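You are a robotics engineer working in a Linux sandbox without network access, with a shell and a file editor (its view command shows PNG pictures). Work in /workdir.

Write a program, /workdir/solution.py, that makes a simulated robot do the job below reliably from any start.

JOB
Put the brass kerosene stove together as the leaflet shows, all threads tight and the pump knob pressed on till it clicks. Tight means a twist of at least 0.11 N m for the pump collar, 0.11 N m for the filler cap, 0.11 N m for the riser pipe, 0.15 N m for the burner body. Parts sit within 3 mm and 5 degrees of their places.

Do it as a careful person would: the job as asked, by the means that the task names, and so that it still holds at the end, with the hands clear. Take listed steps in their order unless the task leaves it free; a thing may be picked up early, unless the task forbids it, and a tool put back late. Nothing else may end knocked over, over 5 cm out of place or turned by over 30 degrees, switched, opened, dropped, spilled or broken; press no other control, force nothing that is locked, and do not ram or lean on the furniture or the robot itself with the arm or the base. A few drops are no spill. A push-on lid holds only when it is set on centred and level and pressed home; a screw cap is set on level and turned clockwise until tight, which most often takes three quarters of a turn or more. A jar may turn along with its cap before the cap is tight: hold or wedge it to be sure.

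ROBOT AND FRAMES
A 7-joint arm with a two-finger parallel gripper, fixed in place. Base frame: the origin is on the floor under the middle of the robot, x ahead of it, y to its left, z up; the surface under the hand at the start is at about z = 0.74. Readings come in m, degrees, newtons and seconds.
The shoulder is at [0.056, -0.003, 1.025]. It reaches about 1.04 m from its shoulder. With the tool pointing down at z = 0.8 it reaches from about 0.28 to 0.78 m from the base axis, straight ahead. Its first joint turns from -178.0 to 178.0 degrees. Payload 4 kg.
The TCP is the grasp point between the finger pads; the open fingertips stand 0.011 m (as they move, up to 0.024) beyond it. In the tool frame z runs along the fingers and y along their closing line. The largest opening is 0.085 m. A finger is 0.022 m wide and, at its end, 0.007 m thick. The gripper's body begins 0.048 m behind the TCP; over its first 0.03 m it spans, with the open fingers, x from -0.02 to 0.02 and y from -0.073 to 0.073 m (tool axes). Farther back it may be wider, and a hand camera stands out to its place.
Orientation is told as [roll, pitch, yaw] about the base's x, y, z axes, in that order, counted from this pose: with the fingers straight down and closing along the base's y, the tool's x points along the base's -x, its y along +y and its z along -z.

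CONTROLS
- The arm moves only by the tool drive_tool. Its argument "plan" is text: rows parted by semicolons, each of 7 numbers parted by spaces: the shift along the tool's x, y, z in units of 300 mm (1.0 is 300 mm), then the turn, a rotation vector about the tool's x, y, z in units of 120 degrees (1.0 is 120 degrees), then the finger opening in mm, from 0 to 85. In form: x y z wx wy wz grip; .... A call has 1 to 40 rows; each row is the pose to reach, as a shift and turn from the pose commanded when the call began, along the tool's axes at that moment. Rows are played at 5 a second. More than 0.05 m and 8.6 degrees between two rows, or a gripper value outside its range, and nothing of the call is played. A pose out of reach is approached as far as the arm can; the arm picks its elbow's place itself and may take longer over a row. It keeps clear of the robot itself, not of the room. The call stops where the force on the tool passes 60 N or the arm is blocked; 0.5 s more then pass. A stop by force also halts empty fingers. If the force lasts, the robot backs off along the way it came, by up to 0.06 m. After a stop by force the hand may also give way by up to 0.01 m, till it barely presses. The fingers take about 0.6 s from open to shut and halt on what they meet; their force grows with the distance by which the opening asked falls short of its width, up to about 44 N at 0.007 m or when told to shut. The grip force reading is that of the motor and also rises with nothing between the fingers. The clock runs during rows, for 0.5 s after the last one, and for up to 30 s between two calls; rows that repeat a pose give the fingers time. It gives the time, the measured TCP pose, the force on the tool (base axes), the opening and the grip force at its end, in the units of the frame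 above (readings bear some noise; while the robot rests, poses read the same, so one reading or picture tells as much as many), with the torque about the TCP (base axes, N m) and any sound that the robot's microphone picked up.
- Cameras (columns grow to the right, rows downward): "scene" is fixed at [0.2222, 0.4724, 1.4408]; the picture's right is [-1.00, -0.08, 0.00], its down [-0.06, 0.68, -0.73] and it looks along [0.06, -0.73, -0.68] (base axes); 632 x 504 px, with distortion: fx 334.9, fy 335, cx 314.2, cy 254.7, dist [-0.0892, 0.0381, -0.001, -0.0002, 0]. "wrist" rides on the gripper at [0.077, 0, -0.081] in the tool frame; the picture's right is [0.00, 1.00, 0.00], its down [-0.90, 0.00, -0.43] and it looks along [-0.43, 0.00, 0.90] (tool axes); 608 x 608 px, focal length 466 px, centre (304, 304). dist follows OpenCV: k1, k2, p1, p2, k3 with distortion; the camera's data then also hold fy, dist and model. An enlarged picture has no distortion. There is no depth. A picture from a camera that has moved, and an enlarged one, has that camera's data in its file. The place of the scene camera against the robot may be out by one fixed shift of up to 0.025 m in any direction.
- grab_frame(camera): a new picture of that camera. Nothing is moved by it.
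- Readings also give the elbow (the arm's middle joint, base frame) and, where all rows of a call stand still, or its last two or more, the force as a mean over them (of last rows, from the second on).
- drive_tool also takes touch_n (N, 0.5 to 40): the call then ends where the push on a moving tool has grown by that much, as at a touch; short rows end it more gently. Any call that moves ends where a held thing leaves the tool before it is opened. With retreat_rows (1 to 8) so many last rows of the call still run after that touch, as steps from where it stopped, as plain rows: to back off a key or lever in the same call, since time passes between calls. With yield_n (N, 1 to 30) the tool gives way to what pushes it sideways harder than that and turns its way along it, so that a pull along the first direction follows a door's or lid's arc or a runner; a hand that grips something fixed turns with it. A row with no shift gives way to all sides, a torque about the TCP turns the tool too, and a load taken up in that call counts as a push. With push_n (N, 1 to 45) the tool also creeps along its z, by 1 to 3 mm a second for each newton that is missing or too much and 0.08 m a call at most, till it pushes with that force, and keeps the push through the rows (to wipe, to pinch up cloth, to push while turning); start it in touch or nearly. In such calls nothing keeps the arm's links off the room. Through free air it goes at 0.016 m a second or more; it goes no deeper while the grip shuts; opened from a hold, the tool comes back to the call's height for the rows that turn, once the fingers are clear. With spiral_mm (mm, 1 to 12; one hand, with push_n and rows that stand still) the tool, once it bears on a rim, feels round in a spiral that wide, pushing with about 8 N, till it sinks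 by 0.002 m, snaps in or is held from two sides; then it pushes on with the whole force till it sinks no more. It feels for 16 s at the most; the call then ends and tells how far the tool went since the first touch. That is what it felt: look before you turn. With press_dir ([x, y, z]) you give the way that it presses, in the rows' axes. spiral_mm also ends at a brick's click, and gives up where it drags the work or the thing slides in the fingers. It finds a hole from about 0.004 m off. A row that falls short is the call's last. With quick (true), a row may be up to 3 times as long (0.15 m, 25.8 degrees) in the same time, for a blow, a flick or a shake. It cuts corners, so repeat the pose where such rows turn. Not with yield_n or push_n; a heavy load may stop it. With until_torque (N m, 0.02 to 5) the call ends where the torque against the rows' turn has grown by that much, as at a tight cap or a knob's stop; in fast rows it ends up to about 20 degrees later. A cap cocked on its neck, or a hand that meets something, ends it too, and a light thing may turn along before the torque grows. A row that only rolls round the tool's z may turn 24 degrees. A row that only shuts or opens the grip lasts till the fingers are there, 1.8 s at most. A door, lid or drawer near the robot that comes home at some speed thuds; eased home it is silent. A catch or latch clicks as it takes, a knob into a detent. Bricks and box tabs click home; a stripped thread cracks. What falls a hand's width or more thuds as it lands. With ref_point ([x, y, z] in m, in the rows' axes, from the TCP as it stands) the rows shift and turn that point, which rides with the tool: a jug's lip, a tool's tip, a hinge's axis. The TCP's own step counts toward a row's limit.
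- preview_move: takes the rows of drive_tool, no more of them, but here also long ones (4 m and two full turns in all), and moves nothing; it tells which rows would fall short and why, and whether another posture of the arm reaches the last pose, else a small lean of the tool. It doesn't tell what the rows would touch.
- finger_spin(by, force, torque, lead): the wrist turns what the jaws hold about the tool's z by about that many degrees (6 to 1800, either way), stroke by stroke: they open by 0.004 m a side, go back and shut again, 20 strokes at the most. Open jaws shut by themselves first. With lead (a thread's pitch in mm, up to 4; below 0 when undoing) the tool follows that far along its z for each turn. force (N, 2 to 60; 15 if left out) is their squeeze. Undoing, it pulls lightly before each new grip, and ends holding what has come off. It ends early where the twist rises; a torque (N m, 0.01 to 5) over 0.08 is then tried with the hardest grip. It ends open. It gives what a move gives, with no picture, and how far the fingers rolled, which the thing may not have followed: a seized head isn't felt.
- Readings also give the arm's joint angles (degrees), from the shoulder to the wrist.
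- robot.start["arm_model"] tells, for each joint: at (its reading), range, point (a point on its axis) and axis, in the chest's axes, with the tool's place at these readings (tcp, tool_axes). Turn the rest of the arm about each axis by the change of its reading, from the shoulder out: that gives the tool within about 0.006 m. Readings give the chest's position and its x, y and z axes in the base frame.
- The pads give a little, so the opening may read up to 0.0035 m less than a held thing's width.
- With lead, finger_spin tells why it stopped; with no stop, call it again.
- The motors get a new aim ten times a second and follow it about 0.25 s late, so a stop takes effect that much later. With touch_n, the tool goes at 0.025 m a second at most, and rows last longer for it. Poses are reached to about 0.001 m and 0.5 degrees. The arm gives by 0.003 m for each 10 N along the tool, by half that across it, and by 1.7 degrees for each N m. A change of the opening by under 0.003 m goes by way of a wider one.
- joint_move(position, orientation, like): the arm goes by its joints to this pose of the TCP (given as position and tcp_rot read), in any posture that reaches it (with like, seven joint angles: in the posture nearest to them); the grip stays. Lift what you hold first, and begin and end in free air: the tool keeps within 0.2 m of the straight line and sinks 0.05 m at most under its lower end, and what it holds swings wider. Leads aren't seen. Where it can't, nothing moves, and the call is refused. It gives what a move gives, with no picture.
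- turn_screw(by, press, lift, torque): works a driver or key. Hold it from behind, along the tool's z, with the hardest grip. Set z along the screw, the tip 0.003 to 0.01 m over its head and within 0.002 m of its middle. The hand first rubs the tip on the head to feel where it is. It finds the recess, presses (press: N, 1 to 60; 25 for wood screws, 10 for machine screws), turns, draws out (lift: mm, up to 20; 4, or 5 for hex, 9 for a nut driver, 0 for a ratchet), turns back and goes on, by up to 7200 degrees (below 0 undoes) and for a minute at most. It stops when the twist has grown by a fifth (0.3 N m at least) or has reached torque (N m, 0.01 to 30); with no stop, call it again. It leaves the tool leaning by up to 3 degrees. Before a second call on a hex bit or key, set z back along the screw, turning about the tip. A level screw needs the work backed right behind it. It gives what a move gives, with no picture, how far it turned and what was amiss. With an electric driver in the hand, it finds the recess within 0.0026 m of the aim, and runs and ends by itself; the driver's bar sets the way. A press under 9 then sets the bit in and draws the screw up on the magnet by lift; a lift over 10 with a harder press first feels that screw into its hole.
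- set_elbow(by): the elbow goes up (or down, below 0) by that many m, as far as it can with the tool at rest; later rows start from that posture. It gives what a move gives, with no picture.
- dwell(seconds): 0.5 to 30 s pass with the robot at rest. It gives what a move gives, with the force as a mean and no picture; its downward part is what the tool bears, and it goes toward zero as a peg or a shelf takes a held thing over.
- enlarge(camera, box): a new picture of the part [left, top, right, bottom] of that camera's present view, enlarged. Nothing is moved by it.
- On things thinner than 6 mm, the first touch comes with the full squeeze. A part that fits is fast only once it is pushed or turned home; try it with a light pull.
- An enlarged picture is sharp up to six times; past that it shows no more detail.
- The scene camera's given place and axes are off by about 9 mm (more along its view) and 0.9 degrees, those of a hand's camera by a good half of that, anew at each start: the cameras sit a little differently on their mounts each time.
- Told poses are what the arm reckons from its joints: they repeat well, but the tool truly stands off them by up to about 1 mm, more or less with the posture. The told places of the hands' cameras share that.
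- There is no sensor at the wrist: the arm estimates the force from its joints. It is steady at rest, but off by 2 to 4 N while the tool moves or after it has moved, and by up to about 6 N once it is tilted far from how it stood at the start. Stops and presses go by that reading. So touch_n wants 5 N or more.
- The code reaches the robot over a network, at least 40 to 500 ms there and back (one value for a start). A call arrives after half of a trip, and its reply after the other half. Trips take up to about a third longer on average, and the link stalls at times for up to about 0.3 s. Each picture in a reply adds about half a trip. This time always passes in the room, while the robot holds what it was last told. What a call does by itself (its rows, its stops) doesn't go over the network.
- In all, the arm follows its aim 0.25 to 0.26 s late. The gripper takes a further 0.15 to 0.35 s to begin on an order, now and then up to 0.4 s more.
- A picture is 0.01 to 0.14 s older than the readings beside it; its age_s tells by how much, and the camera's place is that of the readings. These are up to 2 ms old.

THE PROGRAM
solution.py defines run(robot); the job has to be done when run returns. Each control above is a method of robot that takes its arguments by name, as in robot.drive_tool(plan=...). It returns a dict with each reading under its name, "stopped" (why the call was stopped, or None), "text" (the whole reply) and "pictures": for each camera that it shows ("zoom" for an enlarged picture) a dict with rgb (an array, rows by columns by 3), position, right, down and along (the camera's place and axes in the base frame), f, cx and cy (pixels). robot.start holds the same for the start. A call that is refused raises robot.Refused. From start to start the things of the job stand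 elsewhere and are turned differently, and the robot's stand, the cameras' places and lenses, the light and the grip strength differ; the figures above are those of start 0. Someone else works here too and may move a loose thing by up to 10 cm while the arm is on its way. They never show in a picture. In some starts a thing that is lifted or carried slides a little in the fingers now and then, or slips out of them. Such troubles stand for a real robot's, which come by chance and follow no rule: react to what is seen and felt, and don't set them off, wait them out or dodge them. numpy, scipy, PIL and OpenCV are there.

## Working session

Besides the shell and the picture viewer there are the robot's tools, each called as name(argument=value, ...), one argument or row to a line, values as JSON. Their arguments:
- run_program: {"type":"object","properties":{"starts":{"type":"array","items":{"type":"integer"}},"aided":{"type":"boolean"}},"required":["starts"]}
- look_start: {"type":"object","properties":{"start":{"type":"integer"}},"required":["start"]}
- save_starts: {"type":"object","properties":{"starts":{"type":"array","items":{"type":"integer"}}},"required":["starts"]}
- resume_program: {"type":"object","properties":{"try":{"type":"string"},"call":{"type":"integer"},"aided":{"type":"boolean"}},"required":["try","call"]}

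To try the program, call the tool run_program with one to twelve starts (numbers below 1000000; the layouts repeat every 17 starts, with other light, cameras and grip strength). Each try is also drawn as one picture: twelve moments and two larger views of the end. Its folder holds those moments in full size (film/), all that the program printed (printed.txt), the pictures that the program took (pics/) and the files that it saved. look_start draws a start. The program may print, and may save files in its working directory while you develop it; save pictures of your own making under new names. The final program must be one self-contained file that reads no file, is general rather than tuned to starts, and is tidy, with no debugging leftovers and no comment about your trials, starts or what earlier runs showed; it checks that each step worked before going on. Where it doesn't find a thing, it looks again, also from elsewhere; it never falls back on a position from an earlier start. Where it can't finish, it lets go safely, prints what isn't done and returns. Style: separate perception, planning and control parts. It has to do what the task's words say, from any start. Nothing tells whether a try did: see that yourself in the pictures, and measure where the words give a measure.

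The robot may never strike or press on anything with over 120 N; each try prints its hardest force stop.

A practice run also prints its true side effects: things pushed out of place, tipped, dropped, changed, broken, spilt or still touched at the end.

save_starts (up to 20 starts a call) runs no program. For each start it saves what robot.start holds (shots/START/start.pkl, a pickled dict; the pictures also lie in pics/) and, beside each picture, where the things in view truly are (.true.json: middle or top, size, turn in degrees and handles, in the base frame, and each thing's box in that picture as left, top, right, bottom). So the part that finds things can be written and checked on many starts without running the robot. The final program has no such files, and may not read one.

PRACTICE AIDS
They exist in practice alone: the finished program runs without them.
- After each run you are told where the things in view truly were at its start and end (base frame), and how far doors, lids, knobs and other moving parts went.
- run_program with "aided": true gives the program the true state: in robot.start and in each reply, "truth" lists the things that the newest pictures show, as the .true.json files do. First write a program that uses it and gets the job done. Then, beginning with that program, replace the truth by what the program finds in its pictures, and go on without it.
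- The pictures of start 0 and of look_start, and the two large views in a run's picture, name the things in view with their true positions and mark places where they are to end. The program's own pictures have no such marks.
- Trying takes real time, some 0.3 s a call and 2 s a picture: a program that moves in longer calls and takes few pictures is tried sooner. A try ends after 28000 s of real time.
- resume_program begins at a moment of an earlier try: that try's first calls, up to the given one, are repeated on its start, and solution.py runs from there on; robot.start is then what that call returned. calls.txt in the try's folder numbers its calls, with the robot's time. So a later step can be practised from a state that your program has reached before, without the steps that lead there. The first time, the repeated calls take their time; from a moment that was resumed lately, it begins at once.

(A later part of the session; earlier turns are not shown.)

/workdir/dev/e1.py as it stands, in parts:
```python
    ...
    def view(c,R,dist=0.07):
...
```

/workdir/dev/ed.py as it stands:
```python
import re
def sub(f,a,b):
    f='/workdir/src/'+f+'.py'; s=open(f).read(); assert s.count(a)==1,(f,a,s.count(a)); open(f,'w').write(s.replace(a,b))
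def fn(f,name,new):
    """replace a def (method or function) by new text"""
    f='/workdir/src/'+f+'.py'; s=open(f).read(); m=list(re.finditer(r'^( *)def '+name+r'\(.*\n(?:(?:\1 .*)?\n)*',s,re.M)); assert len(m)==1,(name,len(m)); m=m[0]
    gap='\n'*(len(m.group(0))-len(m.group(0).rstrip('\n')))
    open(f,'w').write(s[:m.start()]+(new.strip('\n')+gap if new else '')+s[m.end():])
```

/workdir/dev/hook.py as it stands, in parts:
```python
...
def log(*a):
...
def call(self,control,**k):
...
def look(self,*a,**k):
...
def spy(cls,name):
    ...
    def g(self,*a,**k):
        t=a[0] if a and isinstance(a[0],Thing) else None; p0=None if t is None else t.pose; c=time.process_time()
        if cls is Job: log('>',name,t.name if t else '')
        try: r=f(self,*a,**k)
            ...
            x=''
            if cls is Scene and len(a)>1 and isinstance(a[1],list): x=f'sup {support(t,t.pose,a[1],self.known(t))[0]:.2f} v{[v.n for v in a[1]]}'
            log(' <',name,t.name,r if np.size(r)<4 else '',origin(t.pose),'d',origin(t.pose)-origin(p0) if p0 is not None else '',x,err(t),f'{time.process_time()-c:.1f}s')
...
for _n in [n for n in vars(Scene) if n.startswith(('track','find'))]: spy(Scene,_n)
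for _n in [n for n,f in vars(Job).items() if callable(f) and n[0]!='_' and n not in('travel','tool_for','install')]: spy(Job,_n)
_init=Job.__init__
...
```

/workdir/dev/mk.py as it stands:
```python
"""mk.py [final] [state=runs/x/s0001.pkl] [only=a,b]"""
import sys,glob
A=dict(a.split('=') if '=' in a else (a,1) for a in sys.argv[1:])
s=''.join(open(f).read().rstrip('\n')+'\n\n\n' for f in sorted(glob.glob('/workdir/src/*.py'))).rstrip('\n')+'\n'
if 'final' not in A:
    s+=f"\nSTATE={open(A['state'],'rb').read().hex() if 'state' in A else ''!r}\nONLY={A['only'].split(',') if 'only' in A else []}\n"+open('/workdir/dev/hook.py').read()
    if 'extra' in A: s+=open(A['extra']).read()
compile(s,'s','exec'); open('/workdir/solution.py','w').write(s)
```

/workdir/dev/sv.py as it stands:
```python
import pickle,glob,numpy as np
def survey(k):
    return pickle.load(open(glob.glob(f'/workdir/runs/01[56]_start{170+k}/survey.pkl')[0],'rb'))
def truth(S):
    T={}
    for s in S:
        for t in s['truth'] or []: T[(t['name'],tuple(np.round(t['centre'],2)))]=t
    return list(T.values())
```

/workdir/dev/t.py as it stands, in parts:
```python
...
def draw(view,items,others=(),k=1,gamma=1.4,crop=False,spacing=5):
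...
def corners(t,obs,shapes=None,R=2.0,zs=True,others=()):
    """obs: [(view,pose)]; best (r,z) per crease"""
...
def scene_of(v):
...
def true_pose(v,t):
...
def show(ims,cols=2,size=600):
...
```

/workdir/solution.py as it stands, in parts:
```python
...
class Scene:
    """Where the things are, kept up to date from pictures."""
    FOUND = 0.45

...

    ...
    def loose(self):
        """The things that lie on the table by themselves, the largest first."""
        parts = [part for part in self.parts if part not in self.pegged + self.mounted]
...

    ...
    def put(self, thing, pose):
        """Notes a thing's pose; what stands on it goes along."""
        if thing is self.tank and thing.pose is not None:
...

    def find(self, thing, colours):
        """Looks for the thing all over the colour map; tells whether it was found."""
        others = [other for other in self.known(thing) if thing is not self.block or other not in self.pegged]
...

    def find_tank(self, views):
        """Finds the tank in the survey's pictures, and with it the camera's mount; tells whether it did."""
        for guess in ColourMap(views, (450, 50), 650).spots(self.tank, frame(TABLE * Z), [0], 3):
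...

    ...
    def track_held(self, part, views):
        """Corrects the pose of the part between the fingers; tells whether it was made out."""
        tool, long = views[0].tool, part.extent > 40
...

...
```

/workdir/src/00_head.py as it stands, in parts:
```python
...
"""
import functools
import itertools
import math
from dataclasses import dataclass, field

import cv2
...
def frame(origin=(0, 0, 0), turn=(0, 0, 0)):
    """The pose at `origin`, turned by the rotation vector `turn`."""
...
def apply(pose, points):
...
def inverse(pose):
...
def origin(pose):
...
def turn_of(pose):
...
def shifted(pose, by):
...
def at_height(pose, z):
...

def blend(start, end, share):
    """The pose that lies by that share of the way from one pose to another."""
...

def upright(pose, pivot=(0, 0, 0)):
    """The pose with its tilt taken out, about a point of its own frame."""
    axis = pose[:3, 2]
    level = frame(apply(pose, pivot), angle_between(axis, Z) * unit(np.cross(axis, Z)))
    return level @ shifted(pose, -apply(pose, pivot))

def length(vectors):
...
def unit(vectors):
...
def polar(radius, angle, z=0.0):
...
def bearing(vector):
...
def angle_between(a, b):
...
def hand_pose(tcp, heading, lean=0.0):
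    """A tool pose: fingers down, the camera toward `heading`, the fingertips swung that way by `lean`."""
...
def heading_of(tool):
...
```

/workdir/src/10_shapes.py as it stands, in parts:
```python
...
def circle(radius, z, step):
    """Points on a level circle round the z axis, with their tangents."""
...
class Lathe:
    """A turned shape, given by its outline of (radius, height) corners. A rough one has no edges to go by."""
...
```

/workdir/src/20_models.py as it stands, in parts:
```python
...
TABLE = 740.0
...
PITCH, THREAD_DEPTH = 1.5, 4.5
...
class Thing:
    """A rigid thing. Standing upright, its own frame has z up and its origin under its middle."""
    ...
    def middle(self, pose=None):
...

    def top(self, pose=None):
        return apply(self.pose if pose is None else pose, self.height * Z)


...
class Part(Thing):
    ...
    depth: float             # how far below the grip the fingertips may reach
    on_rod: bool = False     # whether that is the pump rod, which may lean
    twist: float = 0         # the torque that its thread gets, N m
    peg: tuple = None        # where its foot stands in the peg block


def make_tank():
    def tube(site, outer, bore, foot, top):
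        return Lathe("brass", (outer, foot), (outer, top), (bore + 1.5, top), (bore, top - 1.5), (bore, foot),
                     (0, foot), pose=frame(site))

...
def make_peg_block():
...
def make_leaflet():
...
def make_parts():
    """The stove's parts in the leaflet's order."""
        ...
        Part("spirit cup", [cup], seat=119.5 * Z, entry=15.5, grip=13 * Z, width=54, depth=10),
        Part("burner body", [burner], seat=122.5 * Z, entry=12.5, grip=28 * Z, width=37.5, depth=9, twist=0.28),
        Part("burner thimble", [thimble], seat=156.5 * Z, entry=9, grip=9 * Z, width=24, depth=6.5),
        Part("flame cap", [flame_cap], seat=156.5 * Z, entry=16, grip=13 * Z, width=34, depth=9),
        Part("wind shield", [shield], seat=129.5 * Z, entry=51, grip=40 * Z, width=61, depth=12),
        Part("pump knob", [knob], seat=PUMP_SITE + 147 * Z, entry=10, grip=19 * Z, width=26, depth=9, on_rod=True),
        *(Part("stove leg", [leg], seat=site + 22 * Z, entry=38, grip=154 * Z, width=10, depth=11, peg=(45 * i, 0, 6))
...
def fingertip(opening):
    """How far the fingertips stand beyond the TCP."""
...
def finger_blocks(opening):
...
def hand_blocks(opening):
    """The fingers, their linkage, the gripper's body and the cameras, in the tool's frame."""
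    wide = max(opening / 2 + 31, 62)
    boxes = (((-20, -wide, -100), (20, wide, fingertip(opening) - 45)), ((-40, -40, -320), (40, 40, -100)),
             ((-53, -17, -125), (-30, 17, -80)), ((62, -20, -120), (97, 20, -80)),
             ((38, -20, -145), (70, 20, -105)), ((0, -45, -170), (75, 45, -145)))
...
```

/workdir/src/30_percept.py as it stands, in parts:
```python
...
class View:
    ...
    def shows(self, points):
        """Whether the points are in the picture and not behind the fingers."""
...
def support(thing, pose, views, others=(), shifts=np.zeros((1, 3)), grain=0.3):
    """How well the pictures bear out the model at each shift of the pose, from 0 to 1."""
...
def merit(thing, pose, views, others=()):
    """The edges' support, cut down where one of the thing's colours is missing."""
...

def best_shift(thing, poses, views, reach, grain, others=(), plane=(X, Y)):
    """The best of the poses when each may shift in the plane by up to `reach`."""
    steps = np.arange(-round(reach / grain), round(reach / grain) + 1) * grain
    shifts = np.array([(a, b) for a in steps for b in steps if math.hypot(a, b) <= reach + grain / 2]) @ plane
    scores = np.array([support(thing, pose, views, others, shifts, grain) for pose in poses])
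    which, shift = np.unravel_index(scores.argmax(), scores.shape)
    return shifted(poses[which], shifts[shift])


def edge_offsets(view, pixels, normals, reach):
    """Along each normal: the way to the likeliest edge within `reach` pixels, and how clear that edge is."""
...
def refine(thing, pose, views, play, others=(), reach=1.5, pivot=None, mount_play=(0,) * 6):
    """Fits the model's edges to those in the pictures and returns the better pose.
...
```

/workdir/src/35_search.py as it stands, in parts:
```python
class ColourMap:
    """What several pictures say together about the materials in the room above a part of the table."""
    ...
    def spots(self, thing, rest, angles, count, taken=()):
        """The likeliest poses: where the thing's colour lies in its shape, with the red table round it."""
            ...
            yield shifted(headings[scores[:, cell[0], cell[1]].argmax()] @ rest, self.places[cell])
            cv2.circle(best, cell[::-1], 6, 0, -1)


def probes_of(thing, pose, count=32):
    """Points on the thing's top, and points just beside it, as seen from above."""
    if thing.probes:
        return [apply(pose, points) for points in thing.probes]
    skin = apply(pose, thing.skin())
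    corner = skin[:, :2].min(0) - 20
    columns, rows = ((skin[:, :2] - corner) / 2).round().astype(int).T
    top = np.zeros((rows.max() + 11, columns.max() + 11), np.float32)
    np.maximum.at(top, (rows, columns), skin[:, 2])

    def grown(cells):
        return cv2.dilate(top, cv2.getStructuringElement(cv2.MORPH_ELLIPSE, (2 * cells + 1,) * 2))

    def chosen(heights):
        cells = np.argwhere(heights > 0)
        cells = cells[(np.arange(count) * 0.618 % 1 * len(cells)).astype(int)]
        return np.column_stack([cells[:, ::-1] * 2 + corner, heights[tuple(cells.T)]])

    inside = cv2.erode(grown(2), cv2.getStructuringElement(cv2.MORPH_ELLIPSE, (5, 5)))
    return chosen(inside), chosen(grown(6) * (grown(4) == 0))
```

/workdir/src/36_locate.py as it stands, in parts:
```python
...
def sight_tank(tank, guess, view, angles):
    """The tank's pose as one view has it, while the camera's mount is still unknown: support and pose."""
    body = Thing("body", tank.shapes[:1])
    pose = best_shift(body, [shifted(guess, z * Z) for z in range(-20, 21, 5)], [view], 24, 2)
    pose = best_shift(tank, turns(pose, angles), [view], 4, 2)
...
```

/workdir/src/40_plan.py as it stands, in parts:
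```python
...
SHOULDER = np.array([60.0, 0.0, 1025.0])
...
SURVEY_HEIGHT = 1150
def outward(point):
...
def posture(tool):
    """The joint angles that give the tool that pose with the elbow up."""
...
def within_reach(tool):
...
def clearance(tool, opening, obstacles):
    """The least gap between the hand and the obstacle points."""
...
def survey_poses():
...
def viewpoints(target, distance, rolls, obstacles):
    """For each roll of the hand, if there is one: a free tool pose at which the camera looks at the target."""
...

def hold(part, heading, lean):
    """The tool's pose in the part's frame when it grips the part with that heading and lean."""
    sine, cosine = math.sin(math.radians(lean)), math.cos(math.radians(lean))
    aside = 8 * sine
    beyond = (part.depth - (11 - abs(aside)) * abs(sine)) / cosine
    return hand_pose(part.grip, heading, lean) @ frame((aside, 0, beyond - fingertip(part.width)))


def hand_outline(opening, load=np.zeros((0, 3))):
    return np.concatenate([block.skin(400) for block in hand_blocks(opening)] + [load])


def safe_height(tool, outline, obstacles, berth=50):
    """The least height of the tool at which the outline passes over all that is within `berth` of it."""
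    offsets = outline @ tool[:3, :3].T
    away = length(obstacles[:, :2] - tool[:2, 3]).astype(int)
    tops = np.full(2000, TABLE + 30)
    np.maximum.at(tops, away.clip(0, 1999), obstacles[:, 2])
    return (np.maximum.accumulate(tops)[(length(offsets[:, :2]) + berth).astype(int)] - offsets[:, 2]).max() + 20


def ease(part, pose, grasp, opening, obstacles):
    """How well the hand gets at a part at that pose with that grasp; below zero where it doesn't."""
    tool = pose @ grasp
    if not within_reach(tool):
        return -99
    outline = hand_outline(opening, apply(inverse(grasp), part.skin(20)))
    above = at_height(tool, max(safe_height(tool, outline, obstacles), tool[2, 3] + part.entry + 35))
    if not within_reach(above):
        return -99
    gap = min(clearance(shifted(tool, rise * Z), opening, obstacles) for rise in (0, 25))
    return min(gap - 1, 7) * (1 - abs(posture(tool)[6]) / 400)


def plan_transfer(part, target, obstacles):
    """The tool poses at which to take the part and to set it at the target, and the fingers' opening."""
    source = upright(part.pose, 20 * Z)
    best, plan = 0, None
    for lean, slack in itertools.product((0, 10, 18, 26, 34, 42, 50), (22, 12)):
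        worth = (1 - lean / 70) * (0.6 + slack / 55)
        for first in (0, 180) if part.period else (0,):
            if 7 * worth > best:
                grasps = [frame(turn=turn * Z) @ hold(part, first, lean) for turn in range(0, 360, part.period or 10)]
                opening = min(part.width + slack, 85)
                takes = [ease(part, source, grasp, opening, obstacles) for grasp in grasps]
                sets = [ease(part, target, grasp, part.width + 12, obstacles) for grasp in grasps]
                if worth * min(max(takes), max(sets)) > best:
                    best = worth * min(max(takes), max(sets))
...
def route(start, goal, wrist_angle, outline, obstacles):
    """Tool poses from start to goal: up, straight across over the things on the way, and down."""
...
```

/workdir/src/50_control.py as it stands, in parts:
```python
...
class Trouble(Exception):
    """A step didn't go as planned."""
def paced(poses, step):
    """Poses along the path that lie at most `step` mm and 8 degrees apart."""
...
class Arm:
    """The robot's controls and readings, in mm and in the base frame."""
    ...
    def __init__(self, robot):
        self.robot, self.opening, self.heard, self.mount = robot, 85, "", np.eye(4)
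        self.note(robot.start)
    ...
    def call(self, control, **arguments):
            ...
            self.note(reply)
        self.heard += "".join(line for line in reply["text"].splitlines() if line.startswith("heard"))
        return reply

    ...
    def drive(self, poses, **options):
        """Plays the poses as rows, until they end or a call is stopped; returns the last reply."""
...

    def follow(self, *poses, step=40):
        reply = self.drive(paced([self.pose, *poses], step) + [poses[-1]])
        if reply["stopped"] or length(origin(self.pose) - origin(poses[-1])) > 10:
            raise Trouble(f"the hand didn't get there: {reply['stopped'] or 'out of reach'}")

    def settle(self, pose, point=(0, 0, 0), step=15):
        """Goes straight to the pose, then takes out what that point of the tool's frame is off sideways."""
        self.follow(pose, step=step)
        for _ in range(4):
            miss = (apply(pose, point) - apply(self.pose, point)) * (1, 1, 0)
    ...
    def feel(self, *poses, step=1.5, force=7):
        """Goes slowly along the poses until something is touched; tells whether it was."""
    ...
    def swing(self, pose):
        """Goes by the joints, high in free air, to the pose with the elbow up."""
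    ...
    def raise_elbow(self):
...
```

```bash
cd /workdir && cp -r src /tmp/src_v1 && python3 - <<'EOF'
exec(open('/workdir/dev/ed.py').read())
fn('30_percept','best_shift','''
def best_shift(thing, poses, views, reach, grain, others=(), plane=(X, Y)):
    """The best of the poses when each may shift in the plane by up to `reach`, which may differ for its two axes."""
    limits = np.broadcast_to(np.round(np.divide(reach, grain)), 2)
    steps = np.array(list(itertools.product(*(np.arange(-limit, limit + 1) for limit in limits))))
    shifts = grain * steps[length(steps / (limits + 0.5)) <= 1] @ plane
    scores = np.array([support(thing, pose, views, others, shifts, grain) for pose in poses])
    which, shift = np.unravel_index(scores.argmax(), scores.shape)
    return shifted(poses[which], shifts[shift])
''')
fn('36_locate','turns','')
sub('00_head','def blend(','''def turned(pose, pivot, turn):
    """The pose turned about a point by a rotation vector, both in the base frame."""
    return frame(pivot, turn) @ shifted(pose, -pivot)


def turns(pose, angles, pivot=(0, 0, 0)):
    """The pose turned by each angle about the vertical through a point of its own frame."""
    return [turned(pose, apply(pose, pivot), angle * Z) for angle in angles]


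def tilt_of(pose):
    return angle_between(pose[:3, 2], Z)


def blend(''')
fn('00_head','upright','''
def upright(pose, pivot=(0, 0, 0)):
    """The pose with its tilt taken out, about a point of its own frame."""
    return turned(pose, apply(pose, pivot), tilt_of(pose) * unit(np.cross(pose[:3, 2], Z)))
''')
sub('20_models','''    def top(self, pose=None):
        return apply(self.pose if pose is None else pose, self.height * Z)
''','''    def points(self, step=20.0):
        return apply(self.pose, self.skin(step))

    def rests(self):
        """The poses in which it can rest on the table, upright first."""
        skin, rests = self.skin(), [frame(TABLE * Z)]
        if not self.period:
            centre = skin[:, 2].mean() * Z
            tipped = [frame(turn=tilt * Y) @ frame(-centre) for tilt in range(55, 182)]
            heights = [-apply(pose, skin)[:, 2].min() for pose in tipped]
            rests += [shifted(tipped[i], (TABLE + heights[i]) * Z) for i in range(1, len(tipped) - 1)
                      if heights[i - 1] > heights[i] <= heights[i + 1]]
        return rests
''')
sub('20_models','''# where its foot stands in the peg block
''','''# where its foot stands in the peg block
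    clicks: bool = False

    @property
    def slim(self):
        return self.height > 8 * self.radius
''')
sub('20_models','depth=9, on_rod=True)','depth=9,\n             on_rod=True, clicks=True)')
EOF
cat > src/37_scene.py <<'EOF'
class Scene:
    """Where the things are, kept up to date from pictures."""
    FOUND, MADE_OUT = 0.45, 0.35

    def __init__(self):
        self.tank, self.block, self.leaflet, self.parts = make_tank(), make_peg_block(), make_leaflet(), make_parts()
        self.rod = next(part for part in self.parts if part.name == "pump rod")
        self.pegged = [part for part in self.parts if part.peg]
        self.mounted = []
        self.places = []

    def known(self, *without):
        return [thing for thing in (self.tank, self.block, self.leaflet, *self.parts)
                if thing.pose is not None and thing not in without]

    def loose(self):
        """The things that lie on the table by themselves, the largest first."""
        parts = [part for part in self.parts if part not in self.pegged + self.mounted]
        return [self.leaflet, self.block, *sorted(parts, key=lambda part: -part.radius)]

    def riders(self, thing):
        return {self.tank: self.mounted, self.block: self.pegged}.get(thing, [])

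    def obstacles(self, *without):
        return np.concatenate([thing.points(8 if thing.period else 4) for thing in self.known(*without)])

    def seat(self, part):
        return self.tank.pose @ frame(part.seat)

    def put(self, thing, pose):
        """Notes a thing's pose; what stands on it goes along."""
        for part in self.riders(thing):
            part.pose = pose @ (frame(part.peg) if thing is self.block else inverse(thing.pose) @ part.pose)
        thing.pose = pose

    def find_tank(self, views):
        """Finds the tank in the survey's pictures, and with it the camera's mount; tells whether it did."""
        for guess in ColourMap(views, (450, 50), 650).spots(self.tank, frame(TABLE * Z), [0], 3):
            near = [view for view in views if view.shows(apply(guess, self.tank.skin(20))).mean() > 0.5]
            sightings = [sight_tank(self.tank, guess, view, range(0, 360, 3)) for view in near]
            if sightings:
                guess = at_height(max(sightings, key=lambda sighting: sighting[0])[1], TABLE)
                if self.calibrate(guess, near):
                    return True
        return False

    def calibrate(self, guess, views):
        sightings = [(view, *sight_tank(self.tank, guess, view, [0])) for view in views]
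        good = [(view, pose) for view, score, pose in sightings if score > 0.55]
        if good:
            self.put(self.tank, calibrate(self.tank, good))
        return len(good)

    def find(self, thing, colours, fallen=False):
        """Looks for the thing all over the colour map; tells whether it was found."""
        others = self.known(thing, *self.riders(thing))
        rests = thing.rests() if fallen else thing.rests()[:1]
        matches = [match for rest in rests for match in colours.matches(thing, rest, others)]
        score, pose = max(matches, key=lambda match: match[0], default=(0, None))
        if score < self.FOUND:
            return False
        if thing is self.block:
            pose = max(turns(pose, (0, 180)), key=lambda block: sum(
                support(part, block @ frame(part.peg), colours.views, grain=1.5)[0] for part in self.pegged))
        self.put(thing, pose)
        self.places.append(origin(at_height(pose, TABLE)))
        return True

    def track(self, thing, views):
        """Corrects the place of a thing that is at rest; tells whether it is still about there."""
        others, turnable = self.known(thing), has_heading(thing, thing.pose)
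        pose = best_shift(thing, turns(thing.pose, (0, -1.5, 1.5) if turnable else [0]), views, 6, 0.7, others)
        pose = refine(thing, pose, views, (2, 2, 0, 0, 0, 2 * turnable), others, 1.0, frame(thing.middle(pose)))
        there = merit(thing, pose, views, others) > self.FOUND
        if there:
            self.put(thing, pose)
        return there

    def track_held(self, part, view):
        """Corrects the pose of the part between the fingers; tells whether it was made out."""
        pose = fit_in_hand(part, view, range(-2, 11), [0])
        if support(part, pose, [view]) < self.FOUND:
            far = fit_in_hand(part, view, range(-4, 27, 2), range(-24, 25, 3))
            pose = max(pose, far, key=lambda fit: support(part, fit, [view]))
        there = support(part, pose, [view])[0] > self.MADE_OUT
        if there:
            part.pose = pose
        return there

    def track_seated(self, part, views):
        """Tells whether the part is seen on its seat, and notes how it stands within its play there."""
        others, seat = self.known(part), self.seat(part)
        if part.slim:
            tip = Thing("tip", [Lathe("steel", *part.shapes[0].outline.clip((0, 0.9 * part.height)))])
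            aside = origin(best_shift(tip, [seat], views, 5, 0.2, others)) - origin(seat)
            pose = turned(seat, origin(seat), np.degrees(np.cross(Z, aside) / part.height))
        else:
            pose = best_shift(part, turns(seat, (0, -0.6, 0.6) if part.period else [0]), views, 1.6, 0.2, others)
        there = support(part, pose, views, others)[0] > self.MADE_OUT
        if there:
            part.pose = pose
        return there
EOF
python3 - <<'EOF'
exec(open('/workdir/dev/ed.py').read())
sub('35_search','''            cv2.circle(best, cell[::-1], 6, 0, -1)
''','''            cv2.circle(best, cell[::-1], 6, 0, -1)

    def matches(self, thing, rest, others):
        """Fits the thing's model at its likeliest spots: the merit and the pose for each."""
        turnable, coarse = has_heading(thing, rest), max(1.0, thing.radius / 100)
        angles = range(0, thing.period or 360, 5) if turnable else [0]
        for pose in self.spots(thing, rest, angles, 4 if turnable else 10, others):
            views = [view for view in self.views if view.shows(apply(pose, thing.skin(20))).mean() > 0.3]
            if views:
                poses = turns(pose, likely_turns(thing) if turnable else [0], thing.height / 2 * Z)
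                pose = best_shift(thing, poses, views, 8 * coarse, 1.4 * coarse, others)
                pose = refine(thing, pose, views, (3, 3, 0, 0, 0, 2 * turnable), others, 2 * coarse,
                              frame(thing.middle(pose)))
                yield merit(thing, pose, views, others), pose


def has_heading(thing, pose):
    """Whether a turn about the vertical changes the thing's looks."""
    return bool(thing.period) or 20 < tilt_of(pose) < 170


def likely_turns(thing):
    """By how much the heading that its patch of colour suggests may be off."""
    if thing.extent < 40 or thing.name == "tank":
        return np.arange(0, 360, 300 / max(thing.extent, 30))
    return [half + turn for half in ([0] if thing.period else [0, 180]) for turn in range(-5, 6)]
''')
s=open('src/36_locate.py').read().rstrip('\n')+'''


def fit_in_hand(part, view, slides, tilts):
    """The pose of a held part that may have slid down, and tipped about the closing line, by so much."""
    across, closing = plane = view.tool[:3, :2].T
    grip = apply(part.pose, part.grip)
    poses = [shifted(turned(part.pose, grip, tilt * closing), -slide * Z) for slide in slides for tilt in tilts]
    pose = best_shift(part, poses, [view], (1.2 if part.slim and len(tilts) == 1 else 6, 3), 0.4, plane=plane)
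    grip = apply(pose, part.grip)
    if part.extent > 40:
        poses = [turned(pose, grip, (side, tilt) @ plane) for side in (-0.6, 0, 0.6) for tilt in np.arange(-4, 4.1, 0.5)]
        pose = best_shift(part, poses, [view], 0.4, 0.4, plane=plane)
    sway = part.extent > 40
    play = (0.1 if part.slim else 1, 1, 1, sway, sway or len(tilts) > 1, bool(part.period))
    return refine(part, pose, [view], play, reach=0.6, pivot=shifted(view.tool, grip - origin(view.tool)))
'''
open('src/36_locate.py','w').write(s.lstrip('\n'))

fn('40_plan','hold','''
def hold(part, heading, lean):
    """The tool's pose in the part's frame when it grips the part with that heading and that lean to its axis."""
    sine, cosine = math.sin(math.radians(lean)), math.cos(math.radians(lean))
    aside = 8 * sine if cosine > 0.3 else 0
    beyond = (part.depth - (11 - abs(aside)) * abs(sine)) / cosine if cosine > 0.3 else 5
    return hand_pose(part.grip, heading, lean) @ frame((aside, 0, min(beyond, part.depth) - fingertip(part.width)))


def stances(part, pose):
    """The poses that look like that one and have the part's y axis level, for the fingers to close along it."""
    if 20 < tilt_of(pose) < 170:
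        lying = frame(origin(pose), bearing(pose[:3, 2]) * Z) @ frame(turn=tilt_of(pose) * Y)
        return [lying, lying @ frame(turn=180 * Z)]
    return turns(upright(pose, part.grip) if tilt_of(pose) < 90 else pose, range(0, 360, part.period or 10))


def lowest(tool, blocks):
    return min(apply(tool, block.skin(400))[:, 2].min() for block in blocks)


def off_the_table(part, pose, grasp):
    """The grasp, drawn back as far as keeps the fingertips off the table with the part at that pose."""
    tool = pose @ grasp
    return inverse(pose) @ shifted(tool, max(0, TABLE + 1.5 - lowest(tool, finger_blocks(part.width))) * Z)
''')
fn('40_plan','ease','''
def ease(part, pose, grasp, opening, obstacles):
    """How well the hand gets at a part at that pose with that grasp, up to 1; zero or less where it doesn't."""
    tool = pose @ grasp
    lean = 180 - tilt_of(tool)
    if lean > 68 or not within_reach(tool) or lowest(tool, hand_blocks(opening)[4:]) < TABLE + 8:
        return 0
    outline = hand_outline(opening, apply(inverse(grasp), part.skin(20)))
    if not within_reach(at_height(tool, max(safe_height(tool, outline, obstacles), tool[2, 3] + part.entry + 35))):
        return 0
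    gap = min(clearance(shifted(tool, rise * Z), opening, obstacles) for rise in (0, 25))
    return min(gap - 1, 7) / 7 * (1 - abs(posture(tool)[6]) / 400) * (1 - lean / 75)


def easiest(part, choices, obstacles):
    """The best of the (pose, grasp, opening) choices, with its ease in front."""
    return max(((ease(part, *choice, obstacles), *choice) for choice in choices), key=lambda rated: rated[0])


@dataclass
class Transfer:
    source: np.ndarray       # the part's pose where it is taken
    target: np.ndarray       # and where it is set down
    grasp: np.ndarray        # the tool's pose in the part's frame
    opening: float           # of the fingers before they shut
''')
fn('40_plan','plan_transfer','''
def plan_transfer(part, targets, obstacles):
    """The easiest way to bring the part to one of the target poses, or None."""
    best, plan = 0, None
    for lean in sorted(range(-160, 161, 8), key=lambda angle: abs(angle - 1)):
        if best > max(0.1, 0.8 * (1 - abs(lean) / 90)):
            break
        for heading in (0, 180) if part.period else (0,):
            choices = [(pose, off_the_table(part, pose, hold(part, heading, lean)), part.width + slack)
                       for slack in (22, 12) for pose in stances(part, part.pose)]
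            taking, source, grasp, opening = easiest(part, choices, obstacles)
            if taking <= best:
                continue
            choices = [(pose, off_the_table(part, pose, grasp), part.width + 12) for pose in targets]
            setting, target, grasp, _ = easiest(part, choices, obstacles)
            if setting <= best:
                continue
            outline = hand_outline(part.width, apply(inverse(grasp), part.skin(20)))
            way = route(source @ grasp, target @ grasp, posture(source @ grasp)[6], outline, obstacles)
            if all(posture(tool)[3] > 8 for tool in way):
                best, plan = min(taking, setting), Transfer(source, target, grasp, opening)
    return plan


def free_place(places, obstacles):
    """A roomy spot within easy reach, between places where things have stood on the table."""
    def worth(spot):
        return min(length((obstacles - spot)[:, :2]).min(), 130) - abs(length((spot - SHOULDER)[:2]) - 460) / 4

    return max(((a + b) / 2 for a, b in itertools.combinations_with_replacement(places, 2)), key=worth)
''')
fn('50_control','settle','''
    def settle(self, pose, point=(0, 0, 0)):
        """Takes out what that point of the tool's frame stands aside from its place at the pose."""
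        for allowed in np.arange(0.5, 1.05, 0.1):
            miss = (apply(pose, point) - apply(self.pose, point)) * (1, 1, 0)
            if length(miss) > allowed:
                self.follow(shifted(self.pose, 0.5 * miss))
''')
fn('50_control','follow','''
    def follow(self, *poses, step=40):
        goal = poses[-1]
        reply = self.drive(paced([self.pose, *poses], step) + [goal])
        if not reply["stopped"] and 3 < length(origin(self.pose) - origin(goal)) < 20:
            reply = self.drive(paced([self.pose, goal], step) + [goal])
        if reply["stopped"] or length(origin(self.pose) - origin(goal)) > 6:
            raise Trouble(f"the hand didn't get there: {reply['stopped'] or 'out of reach'}")
''')
fn('50_control','press','''
    def spiral(self):
        """Feels round for the hole while pressing lightly down."""
        self.drive([self.pose] * 5, push_n=10, spiral_mm=3, press_dir=(-self.pose[2, :3]).tolist())

    def spin(self, by, torque):
        """Screws until the twist rises or the turn is made: how far the fingers rolled, and whether it rose."""
        rolled = 0
        for _ in range(4):
            reply = self.call("finger_spin", by=math.copysign(min(abs(by) - rolled, 1800), by), force=20,
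                              torque=torque, lead=math.copysign(PITCH, by))
            rolled += abs(reply.get("fingers rolled", 0))
            if reply["stopped"] or rolled > abs(by) - 10:
                break
        return rolled, "torque asked" in (reply["stopped"] or "")
''')
EOF
cat > src/60_job.py <<'EOF'
# ---------------------------------------------------------------------------- the job

class Job:
    def __init__(self, robot):
        self.arm, self.scene = Arm(robot), Scene()
        self.held, self.in_hand = None, None    # the part between the fingers, and its pose in the tool's frame

    # Getting about and looking.

    def travel(self, goal):
        arm = self.arm
        load = [apply(self.in_hand, self.held.skin(20))] if self.held else []
        outline = hand_outline(max(arm.width, arm.opening), *load)
        arm.raise_elbow()
        arm.follow(*route(arm.pose, goal, arm.joints[6], outline, self.scene.obstacles(self.held)),
                   step=25 if self.held else 40)
        arm.raise_elbow()

    def survey(self):
        """Pictures of the whole table from high above."""
        arm, poses, views = self.arm, survey_poses(), []
        arm.opening = 85
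        if self.scene.known():
            self.travel(min(poses, key=lambda pose: length(origin(pose) - origin(arm.pose))))
        else:
            arm.drive(paced([arm.pose, at_height(arm.pose, SURVEY_HEIGHT)], 40))
        for pose in poses:
            with contextlib.suppress(Trouble):
                arm.swing(pose)
                views.append(arm.look())
        return views

    def look_round(self, target, distance, rolls, at=None):
        views = []
        for pose in viewpoints(target, distance, rolls, self.scene.obstacles(self.held)):
            self.travel(pose)
            views.append(self.arm.look(at))
        return views

    def get_ready(self):
        """Finds the tank, calibrates the camera on it, and finds everything else."""
        scene, tank = self.scene, self.scene.tank
        views = self.survey()
        if not scene.find_tank(views):
            raise Trouble("the tank isn't to be seen")
        colours = ColourMap(views, tank.middle(), 560)
        for thing in (scene.leaflet, scene.block):
            scene.find(thing, colours)
        close = [*self.look_round(tank.middle(), 350, (-120, 0, 120)),
                 *self.look_round(tank.middle(), 240, (120, 0, -120))]
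        if scene.calibrate(tank.pose, close) < 3:
            raise Trouble("the tank isn't made out from close by")
        colours = ColourMap(views, tank.middle(), 560)
        for thing in scene.loose():
            scene.find(thing, colours)

    def search(self, thing):
        """Finds a thing anew: first round its last place, then all over the table."""
        scene, fallen = self.scene, thing in self.scene.parts
        if thing.pose is not None:
            place = np.array([*thing.middle()[:2], TABLE])
            if scene.find(thing, ColourMap(self.look_round(place, 400, (-70, 0, 70)), place, 300), fallen):
                return
        if self.held or not scene.find(thing, ColourMap(self.survey(), scene.tank.middle(), 700), fallen):
            raise Trouble(f"the {thing.name} isn't to be seen")

    # Taking a part.

    def choose_transfer(self, part):
        """To its seat if that can be done in one go; else to the table, standing or at least lying better."""
        scene, obstacles = self.scene, self.scene.obstacles(part)
        if plan := plan_transfer(part, stances(part, scene.seat(part)), obstacles):
            return plan, True
        place = free_place(scene.places, obstacles) * (1, 1, 0)
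        standing, *others = (shifted(rest, place) for rest in part.rests())
        choices = [] if part.peg else [stances(part, standing)]
        for lying in others[:1]:
            headings = outward(place) + np.array([-120, -90, 90, 120])
            choices.append([pose for rest in turns(lying, headings, part.height / 2 * Z) for pose in stances(part, rest)])
        for targets in choices:
            if plan := plan_transfer(part, targets, obstacles):
                return plan, False
        raise Trouble(f"the hand can't get at the {part.name}")

    def approach(self, part):
        """Brings the open hand over the part and makes sure that it is there; returns what is planned for it."""
        arm, scene = self.arm, self.scene
        thing = scene.block if part in scene.pegged else part
        for again in range(4):
            if again or part.pose is None or part in self.lost:
                self.search(thing)
                self.lost.discard(part)
            plan, direct = self.choose_transfer(part)
            arm.opening, before = plan.opening, part.pose
            self.travel(shifted(plan.source @ plan.grasp, 50 * Z))
            if scene.track(thing, [arm.look(), arm.look(part.points())]):
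                change = part.pose @ inverse(before)
                plan.source = change @ plan.source
                return plan, direct
        raise Trouble(f"the {part.name} isn't where it seemed to be")

    def grasp(self, part, plan):
        arm, take = self.arm, plan.source @ plan.grasp
        arm.follow(shifted(take, 35 * Z), step=15)
        if arm.feel(take, step=4, force=10):
            raise Trouble(f"the fingers met something on their way to the {part.name}")
        arm.settle(take)
        arm.grip(0)
        if abs(arm.width - part.width + 1) > 3.2:
            raise Trouble(f"the fingers missed the {part.name}")
        self.held, self.in_hand = part, inverse(arm.pose) @ plan.source
        self.in_hand = shifted(self.in_hand, -apply(self.in_hand, part.grip)[1] * Y)
        if part in self.scene.pegged:
            self.scene.pegged.remove(part)
        arm.follow(shifted(arm.pose, 50 * Z), step=10)

    def fetch(self, part):
        """Takes the part so that it can go on its seat; returns the tool's pose for that."""
        for _ in range(4):
            plan, direct = self.approach(part)
            self.grasp(part, plan)
            if direct:
                return plan.target @ plan.grasp
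            self.set_down(plan.target @ plan.grasp)
        raise Trouble(f"the {part.name} won't stand up")

    def set_down(self, tool):
        self.travel(shifted(tool, 30 * Z))
        self.arm.feel(shifted(tool, -3 * Z))
        self.release()
        self.arm.follow(shifted(self.arm.pose, 45 * Z), step=15)

    def release(self):
        part, self.held = self.held, None
        part.pose = self.arm.pose @ self.in_hand
        self.arm.grip(part.width + 12)

    # Putting it on the stove.

    def tool_for(self, foot):
        """The tool pose, with about the present heading, that holds the part upright with its foot there."""
        pose = upright(self.arm.pose @ self.in_hand)
        if self.held.period:
            turn = turn_of(inverse(pose) @ self.scene.tank.pose)[2]
            pose = pose @ frame(turn=math.remainder(turn, self.held.period) * Z)
        return shifted(pose, foot - origin(pose)) @ inverse(self.in_hand)

    def aim(self, part, put):
        """Holds the part beside and above its seat and measures both. `put` is in the tank's frame."""
        arm, scene = self.arm, self.scene
        back = 0 if part.period else max(part.radius, 15)
        for again in range(3):
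            if again:
                self.search(scene.tank)
            tool = scene.tank.pose @ put
            self.travel(shifted(tool, polar(-back, heading_of(tool), part.entry + 35)))
            part.pose = arm.pose @ self.in_hand
            mouth = apply(scene.seat(part), circle(14, part.entry, 10)[0])
            wide, close = arm.look(), arm.look(np.concatenate([part.points(), mouth]))
            if not scene.track_held(part, close):
                raise Trouble(f"the {part.name} isn't made out between the fingers")
            self.in_hand = inverse(close.tool) @ part.pose
            if scene.track(scene.tank, [wide, close]):
                if part.on_rod:
                    scene.track_seated(scene.rod, [close])
                return
        raise Trouble("the tank isn't where it seemed to be")

    def lower(self, part):
        """Feels the part down onto its seat; tells whether it got there."""
        arm, home = self.arm, origin(self.scene.seat(part))
        rod = self.scene.rod
        mouth = apply(rod.pose, rod.height * Z) if part.on_rod else home + part.entry * Z
        halts = [mouth + 4 * Z] + [home + 14 * Z] * (part.entry > 40 and not part.slim)
        arm.follow(at_height(self.tool_for(mouth), arm.pose[2, 3]), step=15)
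        for halt, step in zip(halts, (4, 1.5)):
            tool = self.tool_for(halt)
            if arm.feel(at_height(arm.pose, tool[2, 3] + 12), tool, step=step):
                break
            arm.settle(tool, origin(self.in_hand))
        for again in range(3):
            if again:
                arm.spiral()
            if not arm.feel(shifted(arm.pose, -(self.gap(part) + 8) * Z)):
                return False
            if self.gap(part) < (8 if part.slim else 2.8) or part.clicks and arm.clicked:
                return True
        return False

    def gap(self, part):
        """How far the held part still is above where it comes to rest."""
        return (self.arm.pose @ self.in_hand - self.scene.seat(part))[2, 3] - THREAD_DEPTH * bool(part.twist)

    def insert(self, part, tool):
        arm, put = self.arm, inverse(self.scene.tank.pose) @ tool
        arm.clicked = False
        for _ in range(3):
            self.aim(part, put)
            if self.lower(part):
                return
            rest = arm.pose
            if arm.feel(shifted(rest, (part.entry + 20 - self.gap(part)) * Z), step=3, force=9):
                arm.feel(rest)
                return
        raise Trouble(f"the {part.name} doesn't go onto its seat")

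    def press_home(self, part):
        for force in (15, 25, 40):
            self.arm.feel(shifted(self.arm.pose, -15 * Z), force=force)
            if self.arm.clicked:
                return
        raise Trouble(f"the {part.name} didn't click")

    def tighten(self, part):
        """Screws the part down; a thread that binds early or never gets tight is undone again."""
        arm = self.arm
        tool = frame(origin(self.scene.seat(part)) + THREAD_DEPTH * Z) @ hold(part, heading_of(arm.pose), 0)
        arm.follow(tool, step=5)
        arm.settle(tool)
        rolled, tight = arm.spin(1800, part.twist)
        if not tight or rolled < 0.6 * 360 * THREAD_DEPTH / PITCH:
            arm.spin(-rolled - 120, 2 * part.twist)
            raise Trouble(f"the thread of the {part.name} didn't take")

    def inspect(self, part):
        arm, scene = self.arm, self.scene
        arm.follow(shifted(arm.pose, 45 * Z), step=15)
        if not (scene.track_seated(part, [arm.look(part.points())])
                or scene.track_seated(part, self.look_round(part.middle(), 230, (-60, 60), part.points()))):
            raise Trouble(f"the {part.name} isn't seen on its seat")
        scene.mounted.append(part)

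    def back_off(self, part):
        """Gets the hand empty and clear after a trouble."""
        arm, scene = self.arm, self.scene
        if self.held and arm.width > 2:
            place = free_place(scene.places, scene.obstacles(part))
            self.set_down(turned(self.tool_for(place), place, (outward(place) - outward(origin(arm.pose))) * Z))
        else:
            if self.held:
                self.release()
            arm.grip(part.width + 12)
            arm.drive(paced([arm.pose, shifted(arm.pose, 40 * Z)], 15))
        self.lost.add(part)

    def install(self, part):
        for _ in range(6):
            try:
                self.insert(part, self.fetch(part))
                if part.clicks:
                    self.press_home(part)
                self.release()
                if part.twist:
                    self.tighten(part)
                return self.inspect(part)
            except Trouble as trouble:
                print(trouble)
                self.back_off(part)
        raise Trouble(f"the {part.name} couldn't be put on")


def run(robot):
    job = Job(robot)
    job.get_ready()
    for part in job.scene.parts:
        job.install(part)
EOF
python3 - <<'EOF'
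exec(open('/workdir/dev/ed.py').read())
sub('60_job',"in the tool's frame\n\n    # Getting","in the tool's frame\n        self.lost = set()\n\n    # Getting")
sub('00_head','import functools','import contextlib\nimport functools')
sub('50_control','''        self.heard += "".join(line for line in reply["text"].splitlines() if line.startswith("heard"))
''','''        self.clicked |= bool(re.search("^heard.*(snap|click)", reply["text"], re.MULTILINE))
''')
sub('50_control','self.heard, self.mount = robot, 85, "", ','self.clicked, self.mount = robot, 85, False, ')
sub('00_head','import math\n','import math\nimport re\n')
s=open('dev/hook.py').read()
s=s.replace("if cls is Scene and len(a)>1 and isinstance(a[1],list): x=f'sup {support(t,t.pose,a[1],self.known(t))[0]:.2f} v{[v.n for v in a[1]]}'","V=[a[1]] if isinstance(a[1],View) else a[1]\n            if isinstance(V,list) and V: x=f'sup {support(t,t.pose,V,self.known(t))[0]:.2f} v{[v.n for v in V]}'")
s=s.replace("'tool_for','install'","'tool_for','install','gap'")
open('dev/hook.py','w').write(s)
EOF
cat > dev/h1.py <<'EOF'
"""replay track_held / track_seated on logged pictures"""
exec(open('/workdir/dev/t.py').read())
import collections; R=collections.defaultdict(list); Q=collections.defaultdict(list)
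for d in sorted(sum([glob.glob('runs/%03d_*'%int(a)) for a in sys.argv[1:]],[])):
    for l in open(d+'/log.txt'):
        m=re.match(r'(\d+)  < track_(held|mounted|seated) (\w+ \w+)',l)
        if not m: continue
        v=load(d[5:],int(m[1])); sc=scene_of(v); P=[p for p in sc.parts if p.name==m[3]]; p=min(P,key=lambda p:length((p.middle()-origin(v.tool))[:2]))
        if m[2]=='held':
            if p.period and length(true_pose(v,p)[:3,3]-p.pose[:3,3])>20: continue
            p0=p.pose; sc.track_held(p,v); R[p.name].append([*(origin(p.pose)-origin(p0))@v.tool[:3,:3],angle_between(p0[:3,2],p.pose[:3,2]),support(p,p.pose,[v])[0]])
        else:
            sc.MADE_OUT=-1; sc.track_seated(p,[v]); a=[length(origin(p.pose)-origin(sc.seat(p))),tilt_of(p.pose),support(p,p.pose,[v],sc.known())[0]]
            p.seat=p.seat-(20 if p.slim else 4.5)*Z; sc.track_seated(p,[v]); Q[p.name].append(a+[support(p,p.pose,[v],sc.known())[0]])
np.set_printoptions(precision=2)
for n in R:
    a=np.array(R[n]); q=np.array(Q[n] or [[0]*4]); print(f'{n:14s} held med',np.median(a,0),'sd',a.std(0)[:3],'min %.2f'%a[:,4].min(),'| seated off %.1f tilt %.1f sup %.2f wrong %.2f'%(q[:,0].max(),q[:,1].max(),q[:,2].min(),q[:,3].max()))
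EOF
export OMP_NUM_THREADS=1; python3 dev/h1.py 24; python3 -c "
exec(open('/workdir/dev/t.py').read())
for p in make_parts(): print(p.name,[round(tilt_of(r)) for r in p.rests()],end='; ')"
```

```text
filler cap     held med [-0.    0.12 -0.1   0.    0.82] sd [0.39 1.18 0.25] min 0.75 | seated off 0.8 tilt 0.0 sup 0.70 wrong 0.55
riser pipe     held med [-0.32 -0.03  0.15  0.    0.63] sd [0.49 1.17 1.5 ] min 0.62 | seated off 0.6 tilt 0.0 sup 0.54 wrong 0.37
pump rod       held med [-1.04  0.48  0.17  0.72  0.56] sd [0.89 1.1  1.19] min 0.53 | seated off 0.0 tilt 1.8 sup 0.60 wrong 0.50
pump collar    held med [ 0.19 -0.52 -0.13  0.    0.81] sd [0.35 0.95 0.53] min 0.79 | seated off 0.8 tilt 0.0 sup 0.69 wrong 0.47
spirit cup     held med [-0.1  -0.11  0.06  0.    0.52] sd [0.47 0.94 0.09] min 0.47 | seated off 0.8 tilt 0.0 sup 0.62 wrong 0.34
burner body    held med [-0.07 -0.05  0.36  0.    0.52] sd [0.42 1.17 0.53] min 0.49 | seated off 0.6 tilt 0.0 sup 0.55 wrong 0.47
burner thimble held med [-0.71 -0.71  1.15  0.    0.74] sd [0.74 1.11 0.74] min 0.65 | seated off 0.4 tilt 0.0 sup 0.75 wrong 0.71
flame cap      held med [-0.19 -0.96 -0.16  0.    0.78] sd [0.55 1.14 0.54] min 0.69 | seated off 0.4 tilt 0.0 sup 0.81 wrong 0.50
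wind shield    held med [-0.42 -0.61  0.06  0.    0.67] sd [0.86 1.09 0.2 ] min 0.63 | seated off 1.5 tilt 0.0 sup 0.77 wrong 0.45
pump knob      held med [ 0.08  0.23 -0.08  0.    0.73] sd [0.65 0.96 0.22] min 0.68 | seated off 1.4 tilt 0.0 sup 0.73 wrong 0.53
stove leg      held med [-0.5  -0.15 -1.28  0.26  0.65] sd [2.46 0.86 0.92] min 0.48 | seated off 0.0 tilt 0.6 sup 0.56 wrong 0.61
pan ring       held med [-1.43 -0.63  0.06  0.67  0.81] sd [0. 0. 0.] min 0.81 | seated off 0.8 tilt 0.0 sup 0.76 wrong 0.34
filler cap [0, 91, 180]; riser pipe [0, 90, 180]; pump rod [0, 90, 180]; pump collar [0, 91, 180]; spirit cup [0, 78, 180]; burner body [0, 67, 90, 144, 180]; burner thimble [0, 90, 180]; flame cap [0, 90, 175]; wind shield [0, 90, 180]; pump knob [0, 74, 135, 180]; stove leg [0, 90, 180]; stove leg [0, 90, 180]; stove leg [0, 90, 180]; pan ring [0]; 
```

```bash
cd /workdir && python3 - <<'EOF'
exec(open('/workdir/dev/ed.py').read())
fn('37_scene','track_seated','''
    def track_seated(self, part, views):
        """Tells whether the part is seen on its seat rather than above it, and notes how it stands there."""
        others = self.known(part)
        rises = np.arange(0, 17, 4) * (3 if part.slim else 1)
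        poses = [fit_within_play(part, shifted(self.seat(part), rise * Z), views, others) for rise in rises]
        scores = [support(part, pose, views, others)[0] for pose in poses]
        there = scores[0] > max(self.MADE_OUT, max(scores) - 0.06)
        if there:
            part.pose = poses[0]
        return there
''')
s=open('src/36_locate.py').read().rstrip('\n')+'''


def fit_within_play(part, seat, views, others):
    """The pose of a part on that seat: a slim one may lean in its socket, another may sit a little aside."""
    if not part.slim:
        return best_shift(part, turns(seat, (0, -0.6, 0.6) if part.period else [0]), views, 2, 0.2, others)
    tip = Thing("tip", [Lathe("steel", *part.shapes[0].outline.clip((0, 0.9 * part.height)))])
    aside = origin(best_shift(tip, [seat], views, 5, 0.2, others)) - origin(seat)
    return turned(seat, origin(seat), np.degrees(np.cross(Z, aside) / part.height))
'''
open('src/36_locate.py','w').write(s)
EOF
cat > /tmp/x.py <<'EOF'
exec(open('/workdir/dev/t.py').read())
obs=[];I=[]
for d in sorted(glob.glob('runs/024*')):
    for l in open(d+'/log.txt'):
        m=re.match(r'(\d+)  < track burner thimble True',l)
        if m:
            v=load(d[5:],int(m[1])); sc=scene_of(v); p=sc.parts[6]; sc.track(p,[v]); obs.append((v,p.pose))
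        m=re.match(r'(\d+)  < track_held stove leg',l)
        if m:
            v=load(d[5:],int(m[1])); sc=scene_of(v); p=min(sc.parts[10:13],key=lambda p:length((p.middle()-origin(v.tool))[:2])); p0=p.pose; sc.track_held(p,v)
            f=(origin(p.pose)-origin(p0))@v.tool[:3,:3]; print(d[-1],f.round(1),((origin(p.pose)-origin(true_pose(v,p)))@v.tool[:3,:3]).round(1),end=' | ')
            if abs(f[0])>3: I.append(draw(v,[(p,p.pose)],spacing=12))
corners(sc.parts[6],obs,R=1); I.append(draw(obs[0][0],[(sc.parts[6],obs[0][1])],spacing=12)); show(I[-3:],3,450)
EOF
python3 /tmp/x.py; python3 dev/mk.py
```

```text
1 [-3.7 -0.7 -1. ] [-2.1 -0.6 -0.8] | 1 [-0.5 -0.5 -0.2] [-0.  -0.7 -0.1] | 1 [-0.4 -0.1 -1.1] [ 0.2 -0.6 -0.8] | 2 [0.2 0.7 0.8] [-0.7  0.7  0.5] | 2 [-7.4  0.6 -0.2] [-3.9  1.1 -0.7] | 2 [ 0.7  1.  -1.3] [ 0.   0.4 -0.7] | 5 [-3.2 -0.1 -1.8] [-0.5 -1.1 -1.6] | 5 [-4.9 -0.4 -2. ] [-1.3 -1.6 -1.8] | 5 [ 0.9 -0.4 -2.1] [ 2.  -0.5 -2.7] | 7 [ 1.3  1.  -1.2] [-1.1  0.8 -0.7] | 7 [ 1.6  1.2 -2.3] [-0.5  0.7 -2.9] | 7 [ 0.1  0.5 -0.1] [-1.6  0.6  0.1] | 8 [-0.5 -0.6 -2. ] [ 0.6 -1.1 -2.4] | 8 [-0.9 -1.6 -2.2] [ 0.5 -1.2 -1.6] | 8 [-0.5 -1.5 -2.1] [-0.3 -1.2 -2.1] | burner thimble 0 (9,16)->(9.00,16.0) 0.38 (12,0)->(11.85,-0.6) 0.24 (12,14)->(11.85,13.5) 0.61
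```

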